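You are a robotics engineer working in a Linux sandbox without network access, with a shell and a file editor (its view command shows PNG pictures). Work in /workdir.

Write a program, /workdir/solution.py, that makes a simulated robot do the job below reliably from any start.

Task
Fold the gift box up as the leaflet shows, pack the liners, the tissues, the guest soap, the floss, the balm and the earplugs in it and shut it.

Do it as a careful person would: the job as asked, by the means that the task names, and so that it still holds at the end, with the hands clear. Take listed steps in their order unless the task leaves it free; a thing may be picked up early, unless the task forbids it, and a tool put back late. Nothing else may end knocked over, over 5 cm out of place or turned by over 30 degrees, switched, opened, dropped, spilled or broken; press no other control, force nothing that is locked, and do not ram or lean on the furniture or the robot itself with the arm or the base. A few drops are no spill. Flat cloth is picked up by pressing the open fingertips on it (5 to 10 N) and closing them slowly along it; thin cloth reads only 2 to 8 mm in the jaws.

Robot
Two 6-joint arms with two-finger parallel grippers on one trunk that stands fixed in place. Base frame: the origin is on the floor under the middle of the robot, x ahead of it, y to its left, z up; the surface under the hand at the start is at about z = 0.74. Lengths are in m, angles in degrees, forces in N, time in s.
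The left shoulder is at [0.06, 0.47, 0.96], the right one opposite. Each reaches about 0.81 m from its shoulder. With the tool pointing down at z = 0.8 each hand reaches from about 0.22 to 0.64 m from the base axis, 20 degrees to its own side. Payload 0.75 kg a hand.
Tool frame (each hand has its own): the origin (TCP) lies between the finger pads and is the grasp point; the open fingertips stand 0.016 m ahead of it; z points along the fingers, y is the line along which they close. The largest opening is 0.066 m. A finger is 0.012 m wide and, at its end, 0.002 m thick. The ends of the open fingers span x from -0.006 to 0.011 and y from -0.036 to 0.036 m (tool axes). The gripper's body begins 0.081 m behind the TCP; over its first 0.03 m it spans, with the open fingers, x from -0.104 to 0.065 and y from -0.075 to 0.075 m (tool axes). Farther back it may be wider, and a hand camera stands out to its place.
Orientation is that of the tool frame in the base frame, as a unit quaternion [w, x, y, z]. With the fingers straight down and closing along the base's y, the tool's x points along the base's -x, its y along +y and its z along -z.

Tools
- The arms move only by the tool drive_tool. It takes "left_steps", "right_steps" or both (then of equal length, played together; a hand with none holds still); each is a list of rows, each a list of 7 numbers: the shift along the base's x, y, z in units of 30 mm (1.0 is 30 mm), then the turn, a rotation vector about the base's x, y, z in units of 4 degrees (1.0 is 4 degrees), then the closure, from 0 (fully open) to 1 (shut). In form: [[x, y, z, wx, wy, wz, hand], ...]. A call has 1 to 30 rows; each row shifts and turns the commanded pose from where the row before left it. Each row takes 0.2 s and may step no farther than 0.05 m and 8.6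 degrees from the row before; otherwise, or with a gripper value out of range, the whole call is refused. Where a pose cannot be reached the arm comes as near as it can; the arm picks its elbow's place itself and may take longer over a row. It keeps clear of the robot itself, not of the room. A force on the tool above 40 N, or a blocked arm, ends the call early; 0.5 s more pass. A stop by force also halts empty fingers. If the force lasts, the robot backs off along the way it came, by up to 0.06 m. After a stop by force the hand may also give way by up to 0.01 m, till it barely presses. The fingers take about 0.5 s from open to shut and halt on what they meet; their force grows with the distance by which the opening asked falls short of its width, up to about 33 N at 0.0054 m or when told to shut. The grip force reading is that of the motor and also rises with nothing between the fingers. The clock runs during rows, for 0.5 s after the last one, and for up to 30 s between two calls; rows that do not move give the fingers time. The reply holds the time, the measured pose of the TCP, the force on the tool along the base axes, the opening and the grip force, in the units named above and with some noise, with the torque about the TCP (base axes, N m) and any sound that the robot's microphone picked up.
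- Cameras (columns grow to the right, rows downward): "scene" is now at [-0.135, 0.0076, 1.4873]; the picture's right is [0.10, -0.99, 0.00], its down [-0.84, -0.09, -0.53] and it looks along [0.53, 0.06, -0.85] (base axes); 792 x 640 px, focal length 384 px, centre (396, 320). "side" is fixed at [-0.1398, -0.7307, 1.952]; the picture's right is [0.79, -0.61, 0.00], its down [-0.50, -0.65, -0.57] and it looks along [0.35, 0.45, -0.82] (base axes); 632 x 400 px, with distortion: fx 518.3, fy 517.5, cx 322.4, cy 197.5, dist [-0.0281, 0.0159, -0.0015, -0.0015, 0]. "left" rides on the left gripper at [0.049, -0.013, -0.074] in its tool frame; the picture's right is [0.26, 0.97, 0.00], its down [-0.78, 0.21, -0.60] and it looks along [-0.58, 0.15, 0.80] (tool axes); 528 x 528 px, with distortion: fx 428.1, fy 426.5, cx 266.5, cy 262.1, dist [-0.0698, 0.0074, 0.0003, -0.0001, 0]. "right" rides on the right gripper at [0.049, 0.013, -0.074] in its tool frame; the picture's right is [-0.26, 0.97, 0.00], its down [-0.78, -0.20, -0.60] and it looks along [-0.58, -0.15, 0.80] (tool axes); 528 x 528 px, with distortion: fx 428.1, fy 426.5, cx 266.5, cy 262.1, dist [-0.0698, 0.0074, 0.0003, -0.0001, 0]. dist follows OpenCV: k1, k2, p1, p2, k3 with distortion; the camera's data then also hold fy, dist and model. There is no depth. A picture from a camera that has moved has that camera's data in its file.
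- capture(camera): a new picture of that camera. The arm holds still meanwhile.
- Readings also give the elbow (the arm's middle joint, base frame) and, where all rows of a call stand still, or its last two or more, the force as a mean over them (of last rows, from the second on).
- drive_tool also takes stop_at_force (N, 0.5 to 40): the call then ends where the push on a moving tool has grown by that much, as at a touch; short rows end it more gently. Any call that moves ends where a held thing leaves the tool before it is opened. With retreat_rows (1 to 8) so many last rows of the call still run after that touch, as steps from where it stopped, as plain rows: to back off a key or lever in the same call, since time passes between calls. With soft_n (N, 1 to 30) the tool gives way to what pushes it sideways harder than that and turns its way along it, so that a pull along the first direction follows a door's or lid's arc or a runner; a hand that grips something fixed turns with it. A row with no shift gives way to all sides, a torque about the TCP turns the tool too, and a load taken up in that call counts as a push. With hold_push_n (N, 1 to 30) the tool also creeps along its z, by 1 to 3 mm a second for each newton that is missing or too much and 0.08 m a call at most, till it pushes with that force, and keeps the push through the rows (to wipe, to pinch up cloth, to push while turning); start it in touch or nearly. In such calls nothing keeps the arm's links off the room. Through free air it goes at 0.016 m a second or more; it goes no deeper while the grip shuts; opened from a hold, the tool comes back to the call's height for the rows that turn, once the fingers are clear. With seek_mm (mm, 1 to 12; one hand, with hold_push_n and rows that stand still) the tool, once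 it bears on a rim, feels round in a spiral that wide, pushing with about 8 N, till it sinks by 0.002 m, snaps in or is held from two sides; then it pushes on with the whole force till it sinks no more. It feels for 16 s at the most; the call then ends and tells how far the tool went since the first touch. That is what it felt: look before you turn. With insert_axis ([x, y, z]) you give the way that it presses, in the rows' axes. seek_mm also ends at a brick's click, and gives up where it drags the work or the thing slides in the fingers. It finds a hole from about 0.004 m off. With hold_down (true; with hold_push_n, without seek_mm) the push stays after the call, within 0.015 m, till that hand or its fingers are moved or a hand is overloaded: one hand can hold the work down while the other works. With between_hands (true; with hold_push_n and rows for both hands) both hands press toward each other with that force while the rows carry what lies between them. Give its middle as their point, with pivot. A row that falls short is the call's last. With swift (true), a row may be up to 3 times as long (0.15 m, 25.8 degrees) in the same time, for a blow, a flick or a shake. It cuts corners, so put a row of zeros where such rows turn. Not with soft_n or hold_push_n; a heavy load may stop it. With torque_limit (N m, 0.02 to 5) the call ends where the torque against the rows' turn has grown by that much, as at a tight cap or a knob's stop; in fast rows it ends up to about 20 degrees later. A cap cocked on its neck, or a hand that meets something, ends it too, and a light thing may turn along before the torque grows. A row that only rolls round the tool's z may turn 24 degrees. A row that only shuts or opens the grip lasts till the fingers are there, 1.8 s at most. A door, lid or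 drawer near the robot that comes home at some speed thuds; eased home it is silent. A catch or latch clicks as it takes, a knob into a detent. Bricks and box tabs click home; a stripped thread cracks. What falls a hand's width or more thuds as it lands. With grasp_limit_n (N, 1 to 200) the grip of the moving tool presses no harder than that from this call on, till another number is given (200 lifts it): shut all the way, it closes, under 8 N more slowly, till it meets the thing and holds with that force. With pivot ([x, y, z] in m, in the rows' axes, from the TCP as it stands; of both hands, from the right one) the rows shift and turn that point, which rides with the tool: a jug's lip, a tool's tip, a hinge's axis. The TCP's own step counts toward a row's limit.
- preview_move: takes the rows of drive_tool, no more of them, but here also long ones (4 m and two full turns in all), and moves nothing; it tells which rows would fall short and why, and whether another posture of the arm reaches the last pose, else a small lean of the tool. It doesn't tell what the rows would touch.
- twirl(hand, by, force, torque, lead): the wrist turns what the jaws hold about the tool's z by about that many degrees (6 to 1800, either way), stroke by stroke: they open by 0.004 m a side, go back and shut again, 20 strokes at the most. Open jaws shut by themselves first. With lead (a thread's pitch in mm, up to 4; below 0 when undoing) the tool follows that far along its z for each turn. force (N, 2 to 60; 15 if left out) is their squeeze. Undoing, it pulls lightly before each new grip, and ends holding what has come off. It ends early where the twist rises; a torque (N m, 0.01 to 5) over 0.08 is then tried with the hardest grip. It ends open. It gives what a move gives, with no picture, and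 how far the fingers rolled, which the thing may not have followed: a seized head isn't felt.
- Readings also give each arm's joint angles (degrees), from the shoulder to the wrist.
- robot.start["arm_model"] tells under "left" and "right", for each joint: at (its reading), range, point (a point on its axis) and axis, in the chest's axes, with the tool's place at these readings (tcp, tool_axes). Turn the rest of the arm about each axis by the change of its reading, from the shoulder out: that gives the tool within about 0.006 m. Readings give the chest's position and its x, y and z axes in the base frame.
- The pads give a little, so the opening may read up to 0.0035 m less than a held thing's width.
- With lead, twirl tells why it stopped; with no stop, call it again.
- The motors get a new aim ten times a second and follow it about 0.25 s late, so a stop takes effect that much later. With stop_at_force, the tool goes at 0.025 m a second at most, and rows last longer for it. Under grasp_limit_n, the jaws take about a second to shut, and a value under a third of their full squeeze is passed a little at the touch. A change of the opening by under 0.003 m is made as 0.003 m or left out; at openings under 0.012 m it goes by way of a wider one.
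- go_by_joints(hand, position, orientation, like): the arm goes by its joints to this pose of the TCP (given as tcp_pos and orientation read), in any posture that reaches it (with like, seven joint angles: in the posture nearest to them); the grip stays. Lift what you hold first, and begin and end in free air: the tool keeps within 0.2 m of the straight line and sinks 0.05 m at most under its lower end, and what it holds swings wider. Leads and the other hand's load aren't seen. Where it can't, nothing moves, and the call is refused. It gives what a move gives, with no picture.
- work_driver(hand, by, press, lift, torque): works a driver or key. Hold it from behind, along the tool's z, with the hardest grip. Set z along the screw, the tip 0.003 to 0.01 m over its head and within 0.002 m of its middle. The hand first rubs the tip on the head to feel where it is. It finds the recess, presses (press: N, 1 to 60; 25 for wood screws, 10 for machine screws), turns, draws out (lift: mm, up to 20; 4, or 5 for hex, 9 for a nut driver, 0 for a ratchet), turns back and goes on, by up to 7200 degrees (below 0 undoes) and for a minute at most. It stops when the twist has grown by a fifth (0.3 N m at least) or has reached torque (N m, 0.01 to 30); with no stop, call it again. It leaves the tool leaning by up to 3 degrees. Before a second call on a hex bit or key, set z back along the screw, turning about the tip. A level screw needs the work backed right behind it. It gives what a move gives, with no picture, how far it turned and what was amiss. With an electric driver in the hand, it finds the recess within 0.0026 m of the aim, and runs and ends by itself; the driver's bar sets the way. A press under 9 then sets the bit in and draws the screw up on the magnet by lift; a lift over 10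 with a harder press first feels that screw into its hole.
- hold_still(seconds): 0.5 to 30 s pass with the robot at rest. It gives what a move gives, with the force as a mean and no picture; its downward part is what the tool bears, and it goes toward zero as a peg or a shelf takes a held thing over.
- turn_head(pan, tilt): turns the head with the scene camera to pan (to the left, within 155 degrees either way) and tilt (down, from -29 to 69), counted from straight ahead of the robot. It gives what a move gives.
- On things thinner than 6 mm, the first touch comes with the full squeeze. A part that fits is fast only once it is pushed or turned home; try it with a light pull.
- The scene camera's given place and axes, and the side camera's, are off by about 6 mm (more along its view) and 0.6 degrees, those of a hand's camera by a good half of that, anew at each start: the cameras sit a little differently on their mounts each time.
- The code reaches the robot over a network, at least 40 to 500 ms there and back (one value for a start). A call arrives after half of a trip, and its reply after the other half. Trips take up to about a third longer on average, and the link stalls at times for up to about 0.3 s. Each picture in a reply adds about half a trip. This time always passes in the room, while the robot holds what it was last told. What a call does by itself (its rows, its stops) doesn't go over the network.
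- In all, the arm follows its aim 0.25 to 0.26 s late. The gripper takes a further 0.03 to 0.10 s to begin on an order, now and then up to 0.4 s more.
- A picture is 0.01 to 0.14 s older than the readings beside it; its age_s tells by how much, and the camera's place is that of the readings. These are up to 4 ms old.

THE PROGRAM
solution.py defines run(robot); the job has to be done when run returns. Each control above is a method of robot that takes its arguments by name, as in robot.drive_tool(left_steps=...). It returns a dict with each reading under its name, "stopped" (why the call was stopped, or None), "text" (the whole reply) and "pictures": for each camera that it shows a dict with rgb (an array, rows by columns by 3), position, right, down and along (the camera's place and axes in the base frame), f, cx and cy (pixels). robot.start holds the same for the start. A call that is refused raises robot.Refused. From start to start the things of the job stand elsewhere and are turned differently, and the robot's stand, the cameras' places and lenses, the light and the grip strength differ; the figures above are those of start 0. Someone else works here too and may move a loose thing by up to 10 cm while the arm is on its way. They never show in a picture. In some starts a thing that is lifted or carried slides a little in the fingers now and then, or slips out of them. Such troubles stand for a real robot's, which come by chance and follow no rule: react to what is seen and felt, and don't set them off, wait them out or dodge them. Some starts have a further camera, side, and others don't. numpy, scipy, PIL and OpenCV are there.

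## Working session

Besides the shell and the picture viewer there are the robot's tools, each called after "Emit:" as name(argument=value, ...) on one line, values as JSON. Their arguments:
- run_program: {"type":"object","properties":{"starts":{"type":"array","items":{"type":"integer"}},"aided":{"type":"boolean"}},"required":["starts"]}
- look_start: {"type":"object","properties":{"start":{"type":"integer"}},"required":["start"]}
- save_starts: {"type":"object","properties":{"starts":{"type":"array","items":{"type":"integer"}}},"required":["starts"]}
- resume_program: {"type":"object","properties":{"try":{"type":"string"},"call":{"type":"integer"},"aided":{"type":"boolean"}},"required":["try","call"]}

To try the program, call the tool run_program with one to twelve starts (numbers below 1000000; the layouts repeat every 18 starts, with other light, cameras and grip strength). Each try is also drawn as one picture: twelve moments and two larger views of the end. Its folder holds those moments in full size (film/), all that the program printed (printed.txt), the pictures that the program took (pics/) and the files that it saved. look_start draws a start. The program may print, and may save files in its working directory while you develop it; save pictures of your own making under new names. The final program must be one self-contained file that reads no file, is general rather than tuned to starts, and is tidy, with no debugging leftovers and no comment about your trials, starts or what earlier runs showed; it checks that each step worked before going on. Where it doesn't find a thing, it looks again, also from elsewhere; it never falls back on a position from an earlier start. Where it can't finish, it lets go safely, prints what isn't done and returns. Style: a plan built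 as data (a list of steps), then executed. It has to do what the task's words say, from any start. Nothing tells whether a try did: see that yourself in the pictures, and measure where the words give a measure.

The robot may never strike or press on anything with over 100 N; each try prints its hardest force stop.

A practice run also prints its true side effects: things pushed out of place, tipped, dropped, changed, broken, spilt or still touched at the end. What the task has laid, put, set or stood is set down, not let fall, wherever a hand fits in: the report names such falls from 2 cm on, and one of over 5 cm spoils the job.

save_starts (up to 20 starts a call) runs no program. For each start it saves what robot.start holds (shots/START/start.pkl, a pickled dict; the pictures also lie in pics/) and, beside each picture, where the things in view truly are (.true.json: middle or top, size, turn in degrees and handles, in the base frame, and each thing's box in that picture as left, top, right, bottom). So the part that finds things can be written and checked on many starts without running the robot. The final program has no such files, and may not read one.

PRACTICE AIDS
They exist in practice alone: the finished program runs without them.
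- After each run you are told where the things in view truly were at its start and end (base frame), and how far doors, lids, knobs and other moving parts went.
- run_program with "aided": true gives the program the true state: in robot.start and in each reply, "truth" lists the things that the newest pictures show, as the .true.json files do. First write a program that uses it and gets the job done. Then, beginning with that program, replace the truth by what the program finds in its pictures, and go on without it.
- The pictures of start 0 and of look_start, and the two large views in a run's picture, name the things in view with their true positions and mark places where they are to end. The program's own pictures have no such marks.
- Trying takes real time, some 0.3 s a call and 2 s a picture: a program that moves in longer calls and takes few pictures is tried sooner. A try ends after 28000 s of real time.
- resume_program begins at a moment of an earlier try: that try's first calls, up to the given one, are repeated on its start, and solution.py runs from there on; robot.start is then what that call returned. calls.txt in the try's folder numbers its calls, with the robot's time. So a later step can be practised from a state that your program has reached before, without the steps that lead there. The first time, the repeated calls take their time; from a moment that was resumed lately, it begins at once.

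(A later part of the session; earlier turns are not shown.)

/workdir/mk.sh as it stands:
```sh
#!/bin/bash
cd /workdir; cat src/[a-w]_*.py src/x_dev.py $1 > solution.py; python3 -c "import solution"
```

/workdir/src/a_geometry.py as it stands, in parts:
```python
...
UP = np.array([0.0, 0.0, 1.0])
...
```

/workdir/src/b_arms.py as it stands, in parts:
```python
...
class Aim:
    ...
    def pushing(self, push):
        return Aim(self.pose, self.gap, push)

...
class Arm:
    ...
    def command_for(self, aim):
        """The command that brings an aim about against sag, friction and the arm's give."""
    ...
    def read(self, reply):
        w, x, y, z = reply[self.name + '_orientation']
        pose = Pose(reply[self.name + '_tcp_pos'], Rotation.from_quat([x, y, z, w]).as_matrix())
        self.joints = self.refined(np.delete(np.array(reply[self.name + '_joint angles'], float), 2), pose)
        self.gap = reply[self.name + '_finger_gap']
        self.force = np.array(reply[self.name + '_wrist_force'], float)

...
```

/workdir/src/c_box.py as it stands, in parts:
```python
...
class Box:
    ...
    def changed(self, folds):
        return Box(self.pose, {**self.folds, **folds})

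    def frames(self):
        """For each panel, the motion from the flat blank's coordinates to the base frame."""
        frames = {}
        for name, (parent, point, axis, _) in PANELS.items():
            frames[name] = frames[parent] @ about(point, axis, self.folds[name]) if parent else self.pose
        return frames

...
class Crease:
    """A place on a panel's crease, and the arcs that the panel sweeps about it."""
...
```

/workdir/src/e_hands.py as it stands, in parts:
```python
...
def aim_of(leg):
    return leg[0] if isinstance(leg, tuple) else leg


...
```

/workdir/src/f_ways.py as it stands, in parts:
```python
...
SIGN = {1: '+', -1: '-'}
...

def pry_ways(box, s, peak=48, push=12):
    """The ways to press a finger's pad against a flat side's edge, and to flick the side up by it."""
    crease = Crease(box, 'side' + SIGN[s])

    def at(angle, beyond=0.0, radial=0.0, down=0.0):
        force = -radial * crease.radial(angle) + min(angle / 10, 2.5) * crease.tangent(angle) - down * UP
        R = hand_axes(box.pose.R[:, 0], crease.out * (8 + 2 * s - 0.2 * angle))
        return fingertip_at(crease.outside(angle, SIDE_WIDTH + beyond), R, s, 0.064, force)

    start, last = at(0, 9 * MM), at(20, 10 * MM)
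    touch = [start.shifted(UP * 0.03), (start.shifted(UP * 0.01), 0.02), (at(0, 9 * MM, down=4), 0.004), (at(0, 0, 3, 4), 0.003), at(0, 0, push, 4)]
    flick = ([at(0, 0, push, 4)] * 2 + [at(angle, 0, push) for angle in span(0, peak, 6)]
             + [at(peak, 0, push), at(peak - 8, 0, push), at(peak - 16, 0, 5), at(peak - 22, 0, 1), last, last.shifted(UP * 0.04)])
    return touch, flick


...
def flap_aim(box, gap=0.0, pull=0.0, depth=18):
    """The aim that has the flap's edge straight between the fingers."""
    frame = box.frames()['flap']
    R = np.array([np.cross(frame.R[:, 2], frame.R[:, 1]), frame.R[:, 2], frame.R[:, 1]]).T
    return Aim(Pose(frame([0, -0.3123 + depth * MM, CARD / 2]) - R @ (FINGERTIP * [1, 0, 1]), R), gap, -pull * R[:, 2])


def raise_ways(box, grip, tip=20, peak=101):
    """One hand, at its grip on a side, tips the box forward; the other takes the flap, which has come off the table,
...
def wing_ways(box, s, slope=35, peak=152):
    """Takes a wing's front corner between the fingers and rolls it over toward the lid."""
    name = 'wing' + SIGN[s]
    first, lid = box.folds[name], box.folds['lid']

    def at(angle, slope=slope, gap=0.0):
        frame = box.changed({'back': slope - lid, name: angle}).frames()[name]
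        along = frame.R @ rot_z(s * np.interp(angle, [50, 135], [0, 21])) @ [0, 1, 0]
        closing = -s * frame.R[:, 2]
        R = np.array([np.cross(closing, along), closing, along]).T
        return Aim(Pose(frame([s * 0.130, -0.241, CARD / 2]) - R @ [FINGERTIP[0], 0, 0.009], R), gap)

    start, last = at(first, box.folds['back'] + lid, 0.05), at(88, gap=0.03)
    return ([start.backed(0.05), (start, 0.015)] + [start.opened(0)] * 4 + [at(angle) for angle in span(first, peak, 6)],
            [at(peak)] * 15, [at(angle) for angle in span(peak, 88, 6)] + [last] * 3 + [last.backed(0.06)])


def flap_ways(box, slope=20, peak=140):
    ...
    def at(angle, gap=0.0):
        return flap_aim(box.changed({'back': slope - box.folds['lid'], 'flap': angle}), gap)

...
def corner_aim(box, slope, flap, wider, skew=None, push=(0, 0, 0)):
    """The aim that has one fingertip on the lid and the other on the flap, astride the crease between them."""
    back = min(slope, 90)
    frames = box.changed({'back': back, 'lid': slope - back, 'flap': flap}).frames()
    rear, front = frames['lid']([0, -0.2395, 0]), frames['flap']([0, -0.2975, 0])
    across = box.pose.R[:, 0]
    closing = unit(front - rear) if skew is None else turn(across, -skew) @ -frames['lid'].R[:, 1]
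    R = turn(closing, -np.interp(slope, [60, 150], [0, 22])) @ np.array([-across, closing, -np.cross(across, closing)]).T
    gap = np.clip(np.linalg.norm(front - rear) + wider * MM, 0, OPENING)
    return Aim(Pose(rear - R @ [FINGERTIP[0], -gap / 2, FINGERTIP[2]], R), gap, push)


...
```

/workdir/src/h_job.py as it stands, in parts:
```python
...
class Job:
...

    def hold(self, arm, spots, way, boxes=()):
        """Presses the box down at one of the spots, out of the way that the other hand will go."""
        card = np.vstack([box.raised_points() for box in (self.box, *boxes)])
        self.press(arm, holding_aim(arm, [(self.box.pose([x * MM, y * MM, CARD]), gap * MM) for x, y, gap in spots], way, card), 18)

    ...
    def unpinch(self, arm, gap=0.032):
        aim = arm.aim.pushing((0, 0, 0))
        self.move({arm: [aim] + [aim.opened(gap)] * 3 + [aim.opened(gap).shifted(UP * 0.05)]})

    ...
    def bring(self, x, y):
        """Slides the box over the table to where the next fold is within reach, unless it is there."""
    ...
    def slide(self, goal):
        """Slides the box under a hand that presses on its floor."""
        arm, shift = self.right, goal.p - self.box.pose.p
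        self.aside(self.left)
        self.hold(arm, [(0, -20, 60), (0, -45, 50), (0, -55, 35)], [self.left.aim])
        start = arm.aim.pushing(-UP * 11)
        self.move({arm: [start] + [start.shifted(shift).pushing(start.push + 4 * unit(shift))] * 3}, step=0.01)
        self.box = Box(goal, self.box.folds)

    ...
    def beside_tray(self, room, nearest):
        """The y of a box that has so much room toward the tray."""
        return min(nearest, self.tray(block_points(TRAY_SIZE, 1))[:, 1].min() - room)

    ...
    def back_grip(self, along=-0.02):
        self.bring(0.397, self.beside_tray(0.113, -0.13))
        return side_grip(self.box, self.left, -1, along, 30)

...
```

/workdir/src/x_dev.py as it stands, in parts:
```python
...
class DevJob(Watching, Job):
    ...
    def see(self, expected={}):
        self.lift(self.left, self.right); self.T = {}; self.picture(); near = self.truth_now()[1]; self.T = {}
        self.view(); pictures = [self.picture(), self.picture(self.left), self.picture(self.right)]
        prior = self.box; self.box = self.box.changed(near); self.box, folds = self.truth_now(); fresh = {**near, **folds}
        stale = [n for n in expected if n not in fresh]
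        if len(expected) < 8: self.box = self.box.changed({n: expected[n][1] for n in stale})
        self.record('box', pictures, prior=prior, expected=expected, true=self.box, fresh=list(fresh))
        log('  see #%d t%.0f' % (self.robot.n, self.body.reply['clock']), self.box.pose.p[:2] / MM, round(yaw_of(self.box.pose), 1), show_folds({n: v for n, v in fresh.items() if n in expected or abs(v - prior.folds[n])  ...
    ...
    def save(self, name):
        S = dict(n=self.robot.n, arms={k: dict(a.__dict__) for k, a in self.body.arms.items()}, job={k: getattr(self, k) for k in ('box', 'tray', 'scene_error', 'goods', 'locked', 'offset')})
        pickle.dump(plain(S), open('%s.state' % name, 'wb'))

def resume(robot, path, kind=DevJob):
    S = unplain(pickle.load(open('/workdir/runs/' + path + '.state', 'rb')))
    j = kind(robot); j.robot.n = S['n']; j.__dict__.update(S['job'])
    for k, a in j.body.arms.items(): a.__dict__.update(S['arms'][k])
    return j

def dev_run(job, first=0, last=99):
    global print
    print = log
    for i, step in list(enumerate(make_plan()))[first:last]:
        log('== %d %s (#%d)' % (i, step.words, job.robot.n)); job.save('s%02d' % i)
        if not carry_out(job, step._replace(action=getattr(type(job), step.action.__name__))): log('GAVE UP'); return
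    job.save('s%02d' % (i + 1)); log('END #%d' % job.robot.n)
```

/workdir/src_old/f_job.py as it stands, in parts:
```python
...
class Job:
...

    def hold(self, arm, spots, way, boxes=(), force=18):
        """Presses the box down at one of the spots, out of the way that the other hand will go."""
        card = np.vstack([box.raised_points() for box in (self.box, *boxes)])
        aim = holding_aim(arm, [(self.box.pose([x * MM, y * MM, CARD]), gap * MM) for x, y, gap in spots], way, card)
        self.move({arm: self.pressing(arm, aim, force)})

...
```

```bash
cd /workdir && cat src/d_sight.py src/g_goods.py src/x_dev.py; cat off.py
```

```text
# ------------------------------------------------------------------- sight

class Picture:
    """A camera's picture with its lens and its pose."""

    def __init__(self, data):
        self.rgb = np.asarray(data['rgb'])[..., :3].astype(np.float32)
        self.height, self.width = self.rgb.shape[:2]
        self.focal = np.array([data['f'], data.get('fy', data['f'])], float)
        self.centre = np.array([data['cx'], data['cy']], float)
        self.dist = np.array(data.get('dist', np.zeros(5)), float)
        axes = np.transpose([data['right'], data['down'], data['along']])
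        self.given = self.pose = Pose(data['position'], Rotation.from_matrix(axes).as_matrix())
        self.arm = self.joints = None
        soft = gaussian_filter(self.rgb, (0.6, 0.6, 0))
        self.bright = soft.max(2)
        self.red = 300 * (soft[..., 0] - soft[..., 1]) / (soft.sum(2) + 60)

    def project(self, points, pose=None):
        pose = pose or self.pose
        q = (np.asarray(points) - pose.p) @ pose.R
        depth = np.maximum(q[..., 2], 1e-3)
        x, y = np.clip(q[..., 0] / depth, -1.6, 1.6), np.clip(q[..., 1] / depth, -1.6, 1.6)
        k1, k2, p1, p2, k3 = self.dist
        r2 = x * x + y * y
        scale = 1 + r2 * (k1 + r2 * (k2 + r2 * k3))
        bent = np.stack([x * scale + 2 * p1 * x * y + p2 * (r2 + 2 * x * x),
                         y * scale + p1 * (r2 + 2 * y * y) + 2 * p2 * x * y], -1)
        return bent * self.focal + self.centre

    def on_plane(self, pixels, height):
        """Where the pixels' rays meet a level plane."""
        matrix = np.array([[self.focal[0], 0, self.centre[0]], [0, self.focal[1], self.centre[1]], [0, 0, 1]])
        flat = cv2.undistortPoints(np.asarray(pixels, float).reshape(-1, 1, 2), matrix, self.dist).reshape(-1, 2)
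        rays = np.c_[flat, np.ones(len(flat))] @ self.pose.R.T
        return self.pose.p + rays * ((height - self.pose.p[2]) / np.minimum(rays[:, 2:], -1e-3))

    def shows(self, pixels, margin=3):
        return np.all((pixels > margin) & (pixels < [self.width - 1 - margin, self.height - 1 - margin]), -1)

    def card_masks(self):
        """Pixels of the card's colour, and dark ones (the robot), behind which anything may be."""
        level = np.percentile(self.bright, 85)
        dark = cv2.morphologyEx((self.bright < 0.42 * level).astype(np.uint8), cv2.MORPH_OPEN, np.ones((5, 5)))
        red, green, blue = np.moveaxis(gaussian_filter(self.rgb, (1, 1, 0)), 2, 0)
        card = (self.red > 9) & (blue - green > -0.55 * (red - green)) & (dark == 0)
        return card, dark > 0


def sample(image, pixels, order=1):
    return map_coordinates(image, [pixels[..., 1], pixels[..., 0]], order=order, mode='nearest')


def find_steps(image, pixels, normals, reach, blind=None):
    """The steepest fall of an image along each normal: where it is and how steep."""
    offsets = np.arange(-reach - 1, reach + 1.01, 0.25)
    probes = pixels[:, None] + normals[:, None] * offsets[None, :, None]
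    values = sample(image, probes)
    fall = values[:, :-4] - values[:, 4:]
    if blind is not None:
        fall = fall * (sample(blind, probes[:, 2:-2], 0) == 0)
    best, peak = fall.argmax(1), fall.max(1)
    near = np.abs(np.arange(fall.shape[1]) - best[:, None]) < 8
    weight = np.clip(fall - 0.6 * peak[:, None], 0, None) * near
    shift = weight @ offsets[2:-2] / (weight.sum(1) + 1e-9)
    return pixels + normals * shift[:, None], peak


def search_blank(picture):
    """The flat blank's pose by trying its outline at every turn and place on the table, and the match."""
    cell = 4 * MM
    xs, ys = np.arange(-0.15, 1.0, cell), np.arange(-0.95, 0.7, cell)
    grid = np.stack([*np.meshgrid(xs, ys), np.full((len(ys), len(xs)), TABLE)], -1)
    pixels = picture.project(grid)
    card, dark = picture.card_masks()
    evidence = sample(np.where(card, 1.0, np.where(dark, 0.0, -1.0)), pixels) * picture.shows(pixels)
    mask, corner = flat_mask(cell, 0.025)
    shape = mask - 0.5 * (cv2.dilate(mask, np.ones((11, 11), np.uint8)) - mask)
    half, best = 92, (-np.inf, None)
    for yaw in np.arange(-180, 180, 3.0):
        R = rot_z(yaw)[:2, :2]
        template = cv2.warpAffine(shape.astype(np.float32), np.c_[R, R @ corner / cell + half], (2 * half + 1,) * 2)
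        scores = cv2.matchTemplate(evidence.astype(np.float32), template, cv2.TM_CCORR)
        _, score, _, (column, row) = cv2.minMaxLoc(scores)
        if score > best[0]:
            best = (score, on_table(xs[column + half], ys[row + half], yaw))
    return best[1], best[0] / mask.sum()


def match_flat(picture, blank, reaches):
    """Fits the picture's pose to the flat blank's edges. Gives the matches and their typical miss in pixels."""
    points, normals = FLAT_EDGES
    start = blank.inverse() @ picture.pose
    blind = cv2.dilate(picture.card_masks()[1].astype(np.uint8), np.ones((7, 7), np.uint8))
    change = np.zeros(6)

    def camera(v):
        return Pose(start.p + v[3:] * MM, from_vector(v[:3]) @ start.R)

    for reach in reaches:
        pixels = picture.project(points, camera(change))
        across = unit(picture.project(points + 1e-4 * normals, camera(change)) - pixels)
        found, peak = find_steps(picture.red, pixels, across, reach, blind)
        good = picture.shows(pixels, 5) & (peak > 3.5)
        if good.sum() < 25:
            return None, np.inf
        matches = points[good], found[good], across[good]

        def misses(v):
            return np.r_[edge_misses(picture, camera(v), matches), v[:3] * reach * 0.04, v[3:] * reach * 0.012]

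        change = least_squares(misses, change, loss='cauchy', f_scale=max(0.3, reach / 5), max_nfev=15).x
    picture.pose = blank @ camera(change)
    return matches, np.median(np.abs(edge_misses(picture, camera(change), matches)))


def edge_misses(picture, camera, matches):
    points, found, across = matches
    return np.sum((picture.project(points, camera) - found) * across, 1)


def finger_edges():
    """Points on the open fingers' outline as a hand's camera sees it, with the outline's direction."""
    points, directions = [], []
    for s in (1, -1):
        far, near = np.array([-2.16, s * 33.14, 16.6]), np.array([7.36, s * 33.1, 16.4])
        outer = np.array([7.36, s * 36.96, 16.4])
        far_edge, outer_edge = np.array([-0.371, s * 0.105, -1]), np.array([0.201, s * 0.433, -1])
        points += [far + far_edge * t for t in np.linspace(3, 30, 10)]
        points += [far + (near - far) * t for t in np.linspace(0.15, 0.85, 8)]
        points += [outer + outer_edge * t for t in np.linspace(3, 14, 8)]
        directions += [s * far_edge] * 10 + [s * (far - near)] * 8 + [-s * outer_edge] * 8
    return np.array(points) * MM, unit(directions) * MM


def match_fingers(arm, pictures):
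    """Finds the open fingers, the only thing that is dark in all of a hand's pictures."""
    picture, brightest = pictures[0], np.max([p.bright for p in pictures], 0)
    points, directions = finger_edges()
    darkness = -np.minimum(brightest, 0.6 * np.percentile(brightest, 70))
    errors = arm.errors.copy()

    def outline(errors):
        pixels = picture.project(points, arm.mount(errors))
        along = unit(picture.project(points + 0.1 * directions, arm.mount(errors)) - pixels)
        return pixels, np.c_[-along[:, 1], along[:, 0]]

    shifts = np.stack(np.meshgrid(*[np.arange(-12, 12.1, 1.0)] * 3), -1).reshape(-1, 3)
    errors[9:12] = 0
    across = outline(errors)[1]
    tried = picture.project(points[None] - shifts[:, None] * MM, arm.mount(errors))
    errors[9:12] = shifts[np.argmax((sample(darkness, tried - 4 * across) - sample(darkness, tried + 4 * across)).sum(1))]
    for reach in (7, 4, 3):
        pixels, across = outline(errors)
        found, peak = find_steps(darkness, pixels, across, reach)
        good = picture.shows(pixels) & (peak > 10)
        matches = points[good], found[good], across[good]

        def misses(shift):
            return np.r_[edge_misses(picture, arm.mount(np.r_[errors[:9], shift]), matches), 0.05 * shift]

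        errors[9:12] = least_squares(misses, errors[9:12], loss='cauchy', f_scale=max(0.5, reach / 4)).x
    return matches


ERROR_SPREAD = np.array([1.2, 0.7, 0.8, 3.5, 2.0, 2.5, 0.25, 0.25, 0.25, 4.0, 4.0, 4.0, 3.0, 3.0, 2.0, 0.3, 0.3])


def calibrate(arms, views, blank, fingers):
    """Fits the arms' errors and the blank's pose to all matched hand pictures. Gives that pose."""
    first = np.array([blank.p[0] / MM, blank.p[1] / MM, yaw_of(blank)])
    bent = [picture.joints + FLEX * picture.arm.loads(picture.joints) for picture, _ in views]

    def view_misses(x):
        back = on_table(x[0] * MM, x[1] * MM, x[2]).inverse()
        errors = dict(zip(arms, x[3:].reshape(len(arms), -1)))
        ends = {arm: (back @ arm.base(errors[arm]), arm.mount(errors[arm])) for arm in arms}
        for (picture, matches), q in zip(views, bent):
            base, mount = ends[picture.arm]
            yield edge_misses(picture, base @ picture.arm.forward(q + errors[picture.arm][:6]) @ mount, matches)

    def misses(x):
        parts = [miss * min(1.0, np.sqrt(40 / len(miss))) for miss in view_misses(x)] + [(x[:3] - first) / [30, 30, 6]]
        for arm, errors in zip(arms, x[3:].reshape(len(arms), -1)):
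            parts.append(errors / ERROR_SPREAD)
            if arm in fingers:
                picture, matches = fingers[arm]
                parts.append(0.7 * edge_misses(picture, arm.mount(errors), matches))
        return np.concatenate(parts)

    x = least_squares(misses, np.r_[first, np.concatenate([arm.errors for arm in arms])], loss='soft_l1', max_nfev=20).x
    for arm, errors in zip(arms, x[3:].reshape(len(arms), -1)):
        arm.errors = errors
    return on_table(x[0] * MM, x[1] * MM, x[2])


# ---------------------------------------------------------------- the goods
# A good's frame: origin in the middle of its foot, x along the width by which it is taken, y along its length.

Good = namedtuple('Good', 'size place')
GOODS = {name: Good(np.array(size) * MM, np.array([*place, 3]) * MM) for name, size, place in (
    ('liners', (35, 46, 25), (54, -23)), ('tissues', (35, 46, 25), (0, -23)), ('guest soap', (36, 50, 20), (-54, -23)),
    ('floss', (40, 44, 17), (0, 31)), ('balm', (41, 41, 19), (-55, 30)), ('earplugs', (34, 48, 24), (53, 30)))}
TRAY_SIZE, TRAY_FLOOR = np.array([170, 250, 12]) * MM, 4 * MM


def block_points(size, pitch=7 * MM):
    """Points all through a block that stands on its origin."""
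    return np.stack(np.meshgrid(*[span(-size[i] / 2, size[i] / 2, pitch) for i in (0, 1)], span(0, size[2], pitch)), -1).reshape(-1, 3)


def good_grip(pose, lean, flip, gap):
    """The aim at which the fingers stand low on either side of a good, the wrist leaning along its length."""
    return fingertip_at(pose([0, -0.00012 * lean, 7 * MM]), hand_axes(flip * pose.R[:, 0], pose.R[:, 1] * lean), gap=gap)


def carrying_aims(arm, name, pose, place, obstacles, limit):
    """The grip on a good and the aim that sets it down, within reach and with the most room.
    The hand keeps short of a limit in x, which rises like a leaning board."""
    width, length, _ = GOODS[name].size
    obstacles = cKDTree(obstacles)

    def room(aim):
        if not arm.follows([aim, aim.backed(0.07), aim.shifted(UP * 0.075)]) or arm.slack(aim.pose) < 0.012:
            return -np.inf
        points = hand_points(aim)
        body = points[:len(GRIPPER_POINTS)]
        return min(obstacles.query(body, distance_upper_bound=0.03)[0].min() / 0.018,
                   obstacles.query(points[len(body):], distance_upper_bound=0.03)[0].min() / 0.008, deck_clearance(points) / 0.015,
                   (limit + 0.57 * (points[:, 2] - TABLE) - points[:, 0]).min() / 0.015 + 1, (body[:, 2].min() - TABLE) / 0.02, 1.0)

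    best = (-np.inf, None)
    for flip, lean in itertools.product((1, -1), range(0, 41, 5)):
        takes = [good_grip(pose @ Pose(R=rot_z(about_turn)), lean, flip, width + 0.018) for about_turn in range(0, 360, 20 if name == 'balm' else 180)]
        take = max(takes, key=lambda aim: room(aim) - 0.0005 * abs(arm.joints_for(aim.pose)[5]))
        for tilt in (0, 5, 10, 15):
            tipped = about(place([0, length / 2, 0]), place.R[:, 0], -tilt)
            put = Aim(tipped @ good_grip(place, lean, flip, 0).pose, width + 0.006)
            score = min(room(take), room(put)) - 0.012 * tilt - 0.003 * lean
            if score > best[0]:
                best = (score, (take, put))
    if best[0] < -0.1:
        raise Trouble(f'the {name} cannot be reached')
    return best[1]

# ---- development harness
import pickle, os, time, sys
np.set_printoptions(precision=1, suppress=True, linewidth=200)
_log = None
def log(*a):
    global _log
    _log = _log or open('log.txt', 'w')
    _log.write(' '.join(map(str, a)) + '\n'); _log.flush()

class Counting:
    def __init__(self, robot, n=0):
        self.robot, self.n, self.start, self.Refused, self.truth = robot, n, robot.start, robot.Refused, None
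    def __getattr__(self, name):
        def call(**k):
            r = getattr(self.robot, name)(**k); self.n += 1
            if 'truth' in r: self.truth = r['truth']
            odd = [l for l in r.get('text', '').splitlines() if not re.match(r'(clock|left|right|chest|head pan|stops so far)', l)]
            big = ['%s%s' % (k[0], np.round(r[k + '_wrist_force']).astype(int)) for k in ('left', 'right') if np.linalg.norm(r.get(k + '_wrist_force', 0)) > 33]
            if big and name == 'drive_tool': log('   F#%d' % self.n, *big)
            if odd and name != 'capture': log('   #%d %s:' % (self.n, name), ' | '.join(odd)[:300])
            return r
        return call

def unplain(o):
    if isinstance(o, tuple) and len(o) and isinstance(o[0], str) and o[0] == 'Pose': return Pose(o[1], o[2])
    if isinstance(o, tuple) and len(o) and isinstance(o[0], str) and o[0] == 'Box': return Box(unplain(o[1]), o[2])
    if isinstance(o, tuple) and len(o) and isinstance(o[0], str) and o[0] == 'Aim': return Aim(unplain(o[1]), o[2], o[3])
    if isinstance(o, dict): return {k: unplain(v) for k, v in o.items()}
    return o

SHORT = {'front wall': 'front', 'wall top': 'rim', 'inner wall': 'inner', 'back wall': 'back', 'lid': 'lid', 'lid flap': 'flap'}
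for _w, _s in (('left', '+'), ('right', '-')):
    SHORT.update({_w + ' side': 'side' + _s, _w + ' front ear': 'front ear' + _s, _w + ' back ear': 'back ear' + _s, _w + ' lid wing': 'wing' + _s})

def tip(arm, finger=0):
    return arm.pose([FINGERTIP[0], finger * arm.gap / 2, FINGERTIP[2]])

def box_from_truth(T, box):
    folds = {SHORT[n[9:]]: t['now'] for n, t in T.items() if 'now' in t}
    new = box.changed(folds); b = T.get('gift box')
    if b:
        pts = [(SHORT[n[9:]], np.array(t['centre'])) for n, t in T.items() if 'now' in t]
        fr = Box(Pose(), new.folds).frames()
        def mid(n): o = PANELS[n][3]; return fr[n]((o.min(0) + o.max(0)) / 2)
        pts = [(mid(n), c) for n, c in pts if n in ('front', 'back', 'lid', 'flap', 'side+', 'side-', 'rim')] + [(np.zeros(3), np.array(b['centre']))] * 2
        y0 = wrap(b['yaw'] + 180)
        x = least_squares(lambda v: np.r_[np.concatenate([(on_table(*v)(m) - c)[:2] / MM for m, c in pts]), v[2] - y0], [*b['centre'][:2], y0], loss='soft_l1').x
        new.pose = on_table(*x)
    return new, folds

def good_from_truth(t):
    return Pose((*t['centre'][:2], t['foot_top_z'][0]), rot_z(t['yaw'] - (0 if t['name'] == 'floss' else 90)))

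def clearance(a, b):
    A, B = hand_points(a), hand_points(b)
    C = np.vstack([A, B]); C2 = C[(C[:, 1] > -.25) & (C[:, 1] < .05)]
    return round(cKDTree(A).query(B, distance_upper_bound=.1)[0].clip(0, .1).min() / MM), round(deck_clearance(C) / MM), round((.54 + .577 * (C2[:, 2] - TABLE) - C2[:, 0]).min(initial=.1) / MM)

def plain(o):
    if isinstance(o, Pose): return ('Pose', o.p, o.R)
    if isinstance(o, Aim): return ('Aim', plain(o.pose), o.gap, o.push)
    if isinstance(o, Box): return ('Box', plain(o.pose), o.folds)
    if isinstance(o, dict): return {k: plain(v) for k, v in o.items()}
    return o

def show_folds(f): return ' '.join('%s %.0f' % (k.replace('front ear', 'fe').replace('back ear', 'be'), v) for k, v in f.items() if abs(v) > 0.5)

class Watching:
    """Logs clearances, stops and records pictures."""
    check = True
    def move(self, ways, **o):
        if self.check:
            n = max(len(w) for w in ways.values()); cs = []; prev = None
            for i in range(n):
                g = lambda arm: aim_of(ways[arm][min(i, len(ways[arm]) - 1)]) if arm in ways else arm.aim
                now = (g(self.left), g(self.right)); prev = prev or (self.left.aim, self.right.aim)
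                k = int(max(a.pose.gap(b.pose)[0] for a, b in zip(prev, now)) / .05) + 1
                cs.append(np.min([clearance(*[a.toward(b, (m + 1) / k) for a, b in zip(prev, now)]) for m in range(k)], 0)); prev = now
            cs = np.array(cs)
            if cs.min() < 12: log('   CLOSE hands/deck', cs.min(0), 'at', cs.argmin(0), 'of', n, 'in', self.where())
            for arm, w in ways.items():
                bad = [i for i, a in enumerate(w) if not arm.reaches(aim_of(a).pose)]
                if bad: log('   UNREACHABLE', arm.name, bad, 'of', len(w), 'in', self.where())
        self.body.move(ways, **o)
    def where(self):
        import traceback
        return '/'.join(f.name for f in traceback.extract_stack()[-6:-2] if f.name not in ('run', 'carry_out', '<module>', 'dev_run'))

class DevJob(Watching, Job):
    check = False
    offset = Pose()
    def __init__(self, robot):
        Job.__init__(self, Counting(robot)); self.T = {}; self.shots = []
    def picture(self, arm=None):
        p = Job.picture(self, arm); self.T.update({t['name']: t for t in self.robot.truth or []}); self.shots.append(p); return p
    def record(self, kind, pictures, **more):
        pics = [dict(png=cv2.imencode('.png', p.rgb.astype(np.uint8))[1].tobytes(), pose=plain(p.pose), arm=p.arm and p.arm.name, focal=p.focal, centre=p.centre, dist=p.dist) for p in pictures]
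        goods = {n: (self.offset @ good_from_truth(self.T[n])) for n in GOODS if n in self.T}
        pickle.dump(dict(kind=kind, pics=pics, goods=plain(goods), T=dict(self.T), tray=plain(self.tray), hands={a.name: plain(Aim(a.pose, a.gap)) for a in (self.left, self.right)}, **plain(more)), open('see_%03d.pkl' % self.robot.n, 'wb'))
    def survey(self):
        Job.survey(self)
        true, _ = box_from_truth(self.T, self.box); self.offset = self.box.pose @ true.pose.inverse()
        log('surveyed', self.box.pose.p[:2] / MM, round(yaw_of(self.box.pose), 1), 'off', (self.box.pose.p - true.pose.p)[:2] / MM, round(yaw_of(self.offset), 1), '\n  ', self.left.errors, '\n  ', self.right.errors, 'scene', to_vector(self.scene_error.R), self.scene_error.p / MM)
        self.record('survey', self.shots[-1:], true=self.box)
    def find_tray(self, picture=None):
        t = self.T.get('goods tray') or dict(centre=[.464, .219], yaw=-113)
        self.tray = on_table(*t['centre'][:2], t['yaw'])
    def truth_now(self):
        true, folds = box_from_truth(self.T, self.box); true.pose = self.offset @ true.pose
        return true, folds
    def see(self, expected={}):
        self.lift(self.left, self.right); self.T = {}; self.picture(); near = self.truth_now()[1]; self.T = {}
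        self.view(); pictures = [self.picture(), self.picture(self.left), self.picture(self.right)]
        prior = self.box; self.box = self.box.changed(near); self.box, folds = self.truth_now(); fresh = {**near, **folds}
        stale = [n for n in expected if n not in fresh]
        if len(expected) < 8: self.box = self.box.changed({n: expected[n][1] for n in stale})
        self.record('box', pictures, prior=prior, expected=expected, true=self.box, fresh=list(fresh))
        log('  see #%d t%.0f' % (self.robot.n, self.body.reply['clock']), self.box.pose.p[:2] / MM, round(yaw_of(self.box.pose), 1), show_folds({n: v for n, v in fresh.items() if n in expected or abs(v - prior.folds[n]) > 3}), 'STALE %s' % stale if 0 < len(stale) and len(expected) < 8 else '')
    def find_goods(self):
        arm = self.left; aim = viewing_aim(arm, self.tray.p, -25, 0.36, 15)
        self.move({arm: arm.way_to(aim, CLEAR) + [aim]})
        self.record('goods', [self.picture(), self.picture(arm)], true=self.box)
        self.goods.update({n: self.offset @ good_from_truth(self.T[n]) for n in GOODS if n in self.T})
    def moved_since(self, name):
        self.record('hover', [self.picture(self.left)], name=name, true=self.box)
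        new = self.offset @ good_from_truth(self.T[name]); motion = new @ self.goods[name].inverse()
        if new.gap(self.goods[name])[0] > 0.012: raise Trouble(name + ' was moved')
        self.goods[name] = new
        return motion
    def is_packed(self, name):
        if name not in self.T: return False
        p = self.box.pose.inverse()((self.offset @ good_from_truth(self.T[name])).p)
        if abs(p[0]) < .09 and abs(p[1]) < .06: log('   packed', name, p / MM, 'yaw', round(wrap(yaw_of(good_from_truth(self.T[name])) - yaw_of(self.box.pose), 180)), 'tilt', self.T[name]['tilt']); return True
        return False
    def note(self, tag, cams=(None,), only=(), arms='lr'):
        L, R = self.left, self.right; self.T = {}
        for c in cams: self.picture(c)
        b, f = self.truth_now()
        I = lambda v: np.round(v).astype(int)
        log('    ', tag, '#%d' % self.robot.n, *['%s e%s F%s g%.0f/%.0f' % (a.name[0], I((a.pose.p - a.aim.pose.p) / MM), I(a.force), a.gap / MM, a.aim.gap / MM) for a in (L, R) if a.name[0] in arms], '|', I((b.pose.p - self.box.pose.p)[:2] / MM), round(yaw_of(b.pose) - yaw_of(self.box.pose)), show_folds({n: v for n, v in f.items() if not only or n in only}), '\n')
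        return b
    def save(self, name):
        S = dict(n=self.robot.n, arms={k: dict(a.__dict__) for k, a in self.body.arms.items()}, job={k: getattr(self, k) for k in ('box', 'tray', 'scene_error', 'goods', 'locked', 'offset')})
        pickle.dump(plain(S), open('%s.state' % name, 'wb'))

def resume(robot, path, kind=DevJob):
    S = unplain(pickle.load(open('/workdir/runs/' + path + '.state', 'rb')))
    j = kind(robot); j.robot.n = S['n']; j.__dict__.update(S['job'])
    for k, a in j.body.arms.items(): a.__dict__.update(S['arms'][k])
    return j

def dev_run(job, first=0, last=99):
    global print
    print = log
    for i, step in list(enumerate(make_plan()))[first:last]:
        log('== %d %s (#%d)' % (i, step.words, job.robot.n)); job.save('s%02d' % i)
        if not carry_out(job, step._replace(action=getattr(type(job), step.action.__name__))): log('GAVE UP'); return
    job.save('s%02d' % (i + 1)); log('END #%d' % job.robot.n)
# offline harness: runs the plan on a robot that does just what it is told
import glob,json
exec(''.join(open(f).read() for f in sorted(glob.glob('/workdir/src/[a-x]_*.py'))))
log=lambda *a: print(*a,flush=True)
def truth(i):
    T={}
    for f in glob.glob(f'/workdir/shots/{i}/pics/*.true.json'):
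        for t in json.load(open(f))['things']: T[t['name']]=t
    return T
class FakeBody(Body):
    def __init__(s):
        s.arms={n:Arm(n) for n in('left','right')}; s.left,s.right=s.arms.values(); s.clicks=0; s.rows=0; s.calls=0
        for a in s.arms.values(): s.send_to(a,Pose((.33,.42*a.side,1.02),DOWN))
    def send_to(s,a,pose): a.joints=a.inverse(pose); a.told=pose; a.sure=True; s.start_afresh(a)
    def play(s,stages,options):
        rows={a:[] for a in stages[0]}; n=0
        for st in stages:
            q0={a:a.joints for a in st}; n+=s.add_rows(rows,st)
            for a in st:
                a.joints=a.joints_for(a.aim.pose); a.gap=max(a.aim.gap,.036)
                if np.abs(a.joints-q0[a]).max()>35: log('   JUMP',a.name,q0[a],a.joints)
        s.rows+=n; s.calls+=(n+29)//30; s.clicks+=1
        return []
class FakeRobot: Refused=KeyError; n=0
class FakeJob(Watching,Job):
    def __init__(s,i):
        s.body=FakeBody(); s.left,s.right=s.body.left,s.body.right; s.robot=FakeRobot(); s.locked=False; s.T=T=truth(i)
        s.box=Box(on_table(*T['gift box']['centre'][:2],T['gift box']['yaw']+180)); t=T.get('goods tray') or dict(centre=[.464,.219],yaw=-113)
        s.tray=on_table(*t['centre'][:2],t['yaw']); s.goods={n:good_from_truth(T[n]) for n in GOODS}
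    def see(s,expected={}): s.box=s.box.changed({k:v[1] for k,v in expected.items()}); s.view()
    def find_goods(s):
        arm=s.left; aim=viewing_aim(arm,s.tray.p,-25,0.36,15); s.move({arm:arm.way_to(aim,CLEAR)+[aim]})
    def moved_since(s,n): return Pose()
    def is_packed(s,n): return s.box.pose.gap(s.goods[n])[0]<.08
    def save(s,n): pass
    def recover(s): pass
if __name__=='__main__':
    for i in map(int,sys.argv[1].split(',')):
        j=FakeJob(i); log('######## layout',i)
        for k,step in list(enumerate(make_plan()))[1:]:
            r=j.body.rows; t=time.time(); j.check=k>=int(sys.argv[2]) if len(sys.argv)>2 else True
            ok=carry_out(j,step)
            if j.check: log('==',k,step.words,'ok' if ok else 'FAILED',j.body.rows-r,'rows %.1fs'%(time.time()-t))
        log('rows',j.body.rows,'calls',j.body.calls,'time',j.body.rows*.2+j.body.calls*.9)
```

```bash
cd /workdir && W=700 ./lg 12 | grep -v '^$' | head -120 | cut -c1-420
```

```text
#### 081_start9
surveyed [ 336.5 -289. ] 13.8 off [-3.4 -2.2] -0.4 | #45 t81 [ 330.7 -235.9] 3.2 #45{} touch tip(-0.4 z1.3) F(11 -2) box 0.3 a=0.0 | peak tip(-1.4 z10.8) F(19 -6) box 0.2 a=10.8 | a=11.1{'lean': 10} touch tip(-1.1 z1.8) F(10 -4) box 0.0 a=0.1 | peak tip(-1.6 z10.4) F(20 -6) box -0.4 a=10.0 | a=10.4{'lean': 10, 'push': 15} touch tip(-1.1 z1.6) F(22 -3) box -0.1 a=0.0 | peak tip(-1.9 z11.7) F(24 -5) box -2.0 a=11.3 | a
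#### 082_start0
== 0 (#0):surveyed [ 415.1 -239.7] -11.9 off [-3.5 3.4] 0.3 
== 1 (#36): | #45 t83 [ 348.3 -227.2] -4.8 | #54 t102 [ 331.4 -228.6] -4.6 | #67 t138 [ 328.4 -224.6] -5.4 side+ 14 
== 2 (#67): | #76 t156 [ 334.6 -226.9] -2.3 | #88 t192 [ 332.2 -225.6] -3.4 side+ 83 be+ -10 fe+ -10 
== 3 (#88): #91 drive_tool: stopped in row 5 (right hand): FORCE at 40 N | #99 t214 [ 335.8 -224.6] -3.4 side+ 83 be+ -10 fe+ -10 fe- 1 | #108 t235 [ 416.5 -227.8] -4.9 | #120 t267 [ 420.5 -229.3] -4.1 side- 15 
== 4 (#120): | #129 t286 [ 422.4 -231.2] -2.0 | #141 t323 [ 424.5 -231.4] -0.9 side- 82 be- -3 fe- -3 
== 5 (#141): | #150 t344 [ 383.6 -224.6] 1.0 | #163 t376 [ 383. -224.6] 0.8 be+ 87 side+ 76 
== 6 (#163): | #172 t396 [ 371.6 -223.5] 1.2 | #185 t428 [ 371. -222.3] 1.3 be- 88 side- 78 
== 7 (#185): | #199 t472 [ 369.7 -224.7] 0.5 fe+ 87 side+ 81 
== 8 (#199): | #215 t523 [ 369.6 -223. ] 0.4 fe- 87 side- 79 
== 9 (#215): | #229 t567 [ 369.4 -224.4] 1.3 side+ 84 front 29 
== 10 (#229): | #238 t593 [ 369.4 -233.8] 1.5 rim 63 front 12 
== 11 (#238): | #247 t615 [ 341.8 -140.9] 3.3 front 16 | #256 t634 [ 332.7 -129.1] 3.6 | #271 t680 [ 334. -128.2] 3.5 rim 70 inner 108 front 90 fe- 90 fe+ 90 STALE ['side+', 'side-'] #275 drive_tool: stopped in row 5 (left hand): FORCE at 43 N | #286 t712 [ 339.1 -130.1] 3.1 inner 55 rim 54 be- 88 fe- 85 be+ 87 front 51 fe+ 85 | #301 t757 [ 339.5 -129.2] 3.6 rim 70 inner 106 front 90 fe+ 90 fe- 90 STALE ['side+', 'si
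#### 082_start12
== 0 (#0):surveyed [392.8 -92.4] -5.5 off [ 0.8 -0.9] -0.4 
== 1 (#36): | #45 t91 [ 336.3 -222.4] -0.2 | #58 t129 [ 334.5 -218.7] -0.7 side+ 20 
== 2 (#58): | #67 t150 [ 329.7 -231.4] -1.1 | #79 t188 [ 326.9 -230.4] -2.1 side+ 83 be+ -10 fe+ -10 
== 3 (#79): | #88 t211 [ 415. -227.9] -3.3 #91 drive_tool: stopped in row 12 (right hand): FORCE at 40 N | #102 t244 [ 415.8 -228.9] -3.2 fe+ -10 side+ 83 be+ -10 | #114 t277 [ 417.2 -227.9] -1.9 side- 16 
== 4 (#114): | #126 t317 [ 419.6 -227. ] -0.6 side- 83 be- -8 fe- -8 
== 5 (#126): | #135 t338 [ 377.1 -225.3] 0.7 #143 drive_tool: stopped in row 1 (right hand): the held thing left the tool | #151 t376 [ 370.9 -228.5] -2.1 be+ 90 side+ 67 
== 6 (#151): | #164 t411 [ 369.8 -225.6] -2.0 be- 91 side- 78 
== 7 (#164): | #178 t458 [ 362.9 -226. ] -4.9 fe+ 91 side+ 81 
== 8 (#178): | #187 t477 [ 372.9 -226.5] -0.4 | #203 t530 [ 376.1 -225.7] 1.3 fe- 91 side- 80 
== 9 (#203): | #217 t576 [ 377.7 -226.6] 2.3 side+ 84 be+ 87 front 28 
== 10 (#217): | #226 t603 [ 378.5 -235.2] 2.9 rim 63 front 12 
== 11 (#226): | #235 t626 [ 340.3 -138.4] 5.3 front 16 | #244 t647 [ 328.4 -130.4] 5.8 | #258 t693 [ 328. -129.3] 5.5 inner 39 rim 64 front 43 STALE ['side+', 'side-'] | #272 t740 [ 328.3 -127.7] 4.9 inner 46 rim 64 front 42 STALE ['side+', 'side-'] #277 drive_tool: stopped in row 23 (left hand): the held thing left the tool | #290 t790 [ 329.1 -126.8] 4.4 rim 72 inner 101 front 89 STALE ['side+', 'side-']GAVE UP
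#### 082_start2
== 0 (#0): #34 drive_tool: stopped in row 19 (left hand): the arm was blocked #68 drive_tool: stopped in row 19 (left hand): the arm was blocked #102 drive_tool: stopped in row 17 (left hand): the arm was blockedGAVE UP
#### 082_start9
== 0 (#0):surveyed [ 336.6 -288.9] 13.8 off [-3.4 -2.1] -0.4 
== 1 (#36): | #45 t83 [ 332. -236.8] 3.1 | #58 t117 [ 329. -233.9] 1.9 side+ 12 
== 2 (#58): | #70 t152 [ 326.9 -229.8] 1.2 side+ 83 be+ -8 fe+ -8 
== 3 (#70): | #79 t172 [ 418. -227.4] -0.9 | #91 t203 [ 419.2 -225.4] 1.0 side- 9 
== 4 (#91): | #103 t239 [ 427. -224.3] 3.5 side- 80 
== 5 (#103): | #112 t258 [ 383.1 -225.6] 4.2 | #125 t290 [ 380.1 -223.3] 3.4 be+ 91 side+ 79 
== 6 (#125): | #138 t321 [ 379. -220.4] 3.5 be- 90 side- 78 
== 7 (#138): | #152 t363 [ 375. -220.2] 2.3 fe+ 90 side+ 79 
== 8 (#152): | #170 t410 [ 378.7 -220.4] 3.8 fe- 91 side- 77 be- 90 fe+ 90 be+ 90 
== 9 (#170): | #184 t453 [ 378.3 -220.5] 4.5 side+ 83 front 26 
== 10 (#184): | #193 t478 [ 379.1 -230.5] 4.7 rim 61 front 12 
== 11 (#193): | #202 t498 [ 341.1 -159.1] 6.7 front 17 | #211 t517 [ 333.4 -149. ] 6.4 front 22 #217 drive_tool: stopped in row 9 (left hand): the held thing left the tool | #228 t562 [ 300.1 -184.9] -24.9 inner -1 rim 48 front 24 side+ 70 back 6 STALE ['side-'] | #237 t581 [ 300.4 -184.7] -25.2 side- 84 | #246 t600 [ 300.4 -184.7] -25.2 | #255 t620 [ 300.4 -184.7] -25.2 press the inner wall down till its tabs click:
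#### 083_start12
 | #235 t626 [ 339.6 -138.3] 5.3 front 16 to2 #241 l e[0 0 3] F[-5 5 6] g66/66 | [2 2] 0 inner 1 rim 62 front 16 side+ 83 side- 80 tips [ -2.2 145.2 62.2] [ 1.7 187.4 11.9] to8 #244 l e[0 0 1] F[-5 11 5] g55/56 | [2 2] 0 inner 5 rim 98 front 42 tips [-2.3 72.3 69.1] [ 0.9 108.1 27. ] to10 #247 l e[0 1 1] F[-6 14 6] g52/51 | [2 2] 0 inner 4 rim 85 front 58 tips [-1.9 63.6 73.9] [ 1. 97.4 34.2] to15 #250 l e[ 0 -1 4] F
#### 084_start12
 | #235 t626 [ 340.5 -138.2] 4.2 front 16 | #244 t646 [ 329.5 -130.2] 4.6 to15 #249 l e[0 0 3] F[-6 15 7] g61/61 | [1 2] 0 rim 62 inner 1 front 85 to20 #251 l e[ 1 2 -1] F[-5 12 4] g55/55 | [1 2] 0 rim 86 inner 5 front 88 to22 #253 l e[1 1 1] F[-4 14 7] g53/53 | [1 2] 0 rim 90 inner 11 front 90 to24 #255 l e[ 2 -1 10] F[-6 19 15] g49/49 | [1 2] 0 inner 15 rim 89 front 90 to26 #257 l e[ 2 -3 15] F[-8 21 18] g48/46 | [
#### 085_start12
 | #235 t626 [ 340.3 -137.4] 5.3 front 16 up #240 l e[ 0 -1 3] F[-6 13 7] g61/60 | [1 2] 0 rim 61 inner 1 front 85 fe+ 91 fe- 95 flat #242 l e[ 2 1 -1] F[-5 14 4] g55/54 | [1 2] 0 rim 88 inner 5 front 89 fe+ 96 fe- 104 over #244 l e[ 2 -4 10] F[-6 16 13] g49/50 | [1 2] 0 inner 16 rim 88 front 91 fe- 105 fe+ 97 down1 #247 l e[ 3 -6 17] F[-6 14 16] g47/26 | [2 1] 0 inner 30 rim 84 front 91 fe- 101 fe+ 97 side- 92 #248 
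#### 086_start12
 | #235 t626 [ 339.7 -138.4] 5.1 front 16 sag [ 1.1 -4.2 8.7] down #241 l e[0 0 1] F[-8 21 8] g35/26 | [2 3] 0 inner 50 front 90 rim 98 fe- 90 fe+ 91 squeeze #243 l e[0 1 0] F[ 5 -18 -4] g25/0 | [3 3] 0 inner 66 front 89 rim 94 fe- 90 fe+ 90 ease #245 l e[1 2 2] F[-8 26 9] g29/28 | [4 3] 0 inner 58 front 89 rim 97 fe- 90 fe+ 90 squeeze #247 l e[2 1 1] F[ 7 -19 -6] g18/0 | [4 2] 0 front 89 inner 90 rim 78 fe- 90 fe+ 9
#### 087_start12
 #256 drive_tool: heard: click, click release #257 l e[ 0 -1 2] F[-7 19 4] g16/16 | [5 2] 0 inner 99 front 90 rim 80 off #259 l e[ 0 -2 3] F[-1 1 -7] g30/30 | [5 2] 0 rim 80 inner 99 front 90 | #266 t685 [ 342.6 -137.4] 4.8 rim 80 inner 99 front 90 STALE ['side+', 'side-']
== 12 (#266): | #278 t714 [ 401.7 -133.8] 0.7 | #292 t760 [ 402.7 -132.2] 1.7 back 21 lid 20 
== 13 (#292): | #308 t811 [ 403.6 -132.3] 2.7 wing+ 82 lid 14 
== 14 (#308): | #323 t856 [ 404.1 -131.9] 2.9 wing- 84 
== 15 (#323): | #336 t895 [ 405.7 -128.4] 2.9 flap 73 
== 16 (#336): | #348 t927 [ 325.8 -110.2] 0.5 back 10 | #364 t962 [ 325.8 -110.2] 0.5 packed liners [ 54.6 -23.1 3. ] yaw -1 tilt 0
== 17 (#364): | #380 t997 [ 326.8 -111.1] 0.5 packed tissues [ -2.4 -22.4 3. ] yaw -1 tilt 0
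== 18 (#380): | #396 t1032 [ 326.8 -111.4] 0.5 packed guest soap [-54.4 -22.3 3. ] yaw 0 tilt 0
== 19 (#396): | #412 t1067 [ 326.8 -111.5] 0.5 packed floss [-0.6 29.1 3. ] yaw -1 tilt 0
== 20 (#412): | #428 t1101 [ 325.5 -111.1] 0.9 packed balm [-56.1 31.8 3. ] yaw -81 tilt 0
== 21 (#428): | #444 t1134 [ 325.5 -111.1] 0.9 packed earplugs [51.9 31.5 3. ] yaw -1 tilt 0
== 22 (#444): F#450 r[ -5 -24 26] | #457 t1176 [304.4 43.2] 13.5 lid 32 flap 60 back 21 
#### 088_start12
 #256 drive_tool: heard: click, click | #263 t683 [ 342.8 -137.7] 4.7 rim 80 inner 99 front 90 side- 89 STALE ['side+'] | #275 t712 [ 401.5 -133. ] 0.4 
#### 089_start12
 tipped #279 l e[2 0 1] F[ 7 -12 -8] g2/0 r e[ 1 -1 0] F[-1 0 3] g66/66 | [ 2 12] 0 be- 90 back -1 taken #281 l e[2 1 1] F[ 6 -8 -8] g2/0 r e[ 2 -1 1] F[ 0 -1 4] g2/0 | [ 3 14] 0 flap 1 be- 90 lid -2 to2 #283 l e[ 3 2 -1] F[-6 7 5] g2/0 r e[ 1 -1 0] F[-1 4 3] g2/0 | [ 3 14] 0 be- 90 lid -1 to5 #285 l e[ 3 2 -2] F[-4 6 4] g2/0 r e[ 1 -3 -1] F[ 7 0 -10] g2/0 | [4 9] 0 be- 90 lid 3 to8 #287 l e[ 3 3 -2] F[-7 11 9] g2/0 
```

```bash
cd /workdir && python3 - <<'E'
import re
def sub(f,a,b,n=1):
    s=open(f).read(); assert s.count(a)>=1,(f,a); open(f,'w').write(s.replace(a,b) if n==0 else s.replace(a,b,n))
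sub('src/c_box.py','''    def frames(self):''','''    def sloped(self, slope):
        """The box with its lid at a slope. Back wall and lid share the bend till the wall meets its ears."""
        back, lid = self.folds['back'], self.folds['lid']
        back = np.clip(back + 0.75 * (slope - back - lid), 0, 90)
        return self.changed({'back': back, 'lid': slope - back})

    def frames(self):''')
sub('src/f_ways.py',"""    first, lid = box.folds[name], box.folds['lid']

    def at(angle, slope=slope, gap=0.0):
        frame = box.changed({'back': slope - lid, name: angle}).frames()[name]""","""    first = box.folds[name]

    def at(angle, slope=slope, gap=0.0):
        frame = box.sloped(slope).changed({name: angle}).frames()[name]""")
sub('src/f_ways.py',"at(first, box.folds['back'] + lid, 0.05)","at(first, box.folds['back'] + box.folds['lid'], 0.05)")
sub('src/f_ways.py',"flap_aim(box.changed({'back': slope - box.folds['lid'], 'flap': angle}), gap)","flap_aim(box.sloped(slope).changed({'flap': angle}), gap)")
sub('src/f_ways.py',"""    back = min(slope, 90)
    frames = box.changed({'back': back, 'lid': slope - back, 'flap': flap}).frames()""","""    frames = box.sloped(slope).changed({'flap': flap}).frames()""")
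sub('src/h_job.py',"def hold(self, arm, spots, way, boxes=()):","def hold(self, arm, spots, way, boxes=(), force=18):")
sub('src/h_job.py',"for x, y, gap in spots], way, card), 18)","for x, y, gap in spots], way, card), force)")
sub('src/h_job.py',"[(0, -20, 60), (0, -45, 50), (0, -55, 35)], [self.left.aim])\n        start = arm.aim.pushing(-UP * 11)","[(0, -20, 60), (0, -45, 50), (0, -55, 35)], [self.left.aim], force=10)\n        start = arm.aim.pushing(-UP * 9)")
sub('src/f_ways.py',"def pry_ways(box, s, peak=48, push=12):","def pry_ways(box, s, peak=48):")
sub('src/f_ways.py',"""    crease = Crease(box, 'side' + SIGN[s])

    def at(angle, beyond""","""    crease, push = Crease(box, 'side' + SIGN[s]), 11 + s

    def at(angle, beyond""")
E
cat > exp.py <<'E'
def run(robot):
    j = resume(robot, '088_start12/a'); j.robot.n = 303
    tip, take, held, swing = raise_ways(j.box, j.back_grip())
    for arm, way in ((j.left, tip + held), (j.right, take + swing)):
        for leg in way[-3:]: arm.told, arm.aim = arm.command_for(aim_of(leg)), aim_of(leg)
    j.unpinch(j.left); j.left.sure = j.right.sure = False
    j.see({'back': (0, 32, 55), 'lid': (0, 15, 30)})
    dev_run(j, 13, 16)
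    j.bring(0.325, j.beside_tray(0.1, -0.11)); j.save('a')
E
./mk.sh exp.py; ls runs/082_start2 | head -30; grep -n "34\b" runs/082_start2/calls.txt | head -5 | cut -c1-600
```

```text
calls.txt
film
film.png
log.txt
pics
printed.txt
s00.state
solution.py
34:34 74.8 s drive_tool
```

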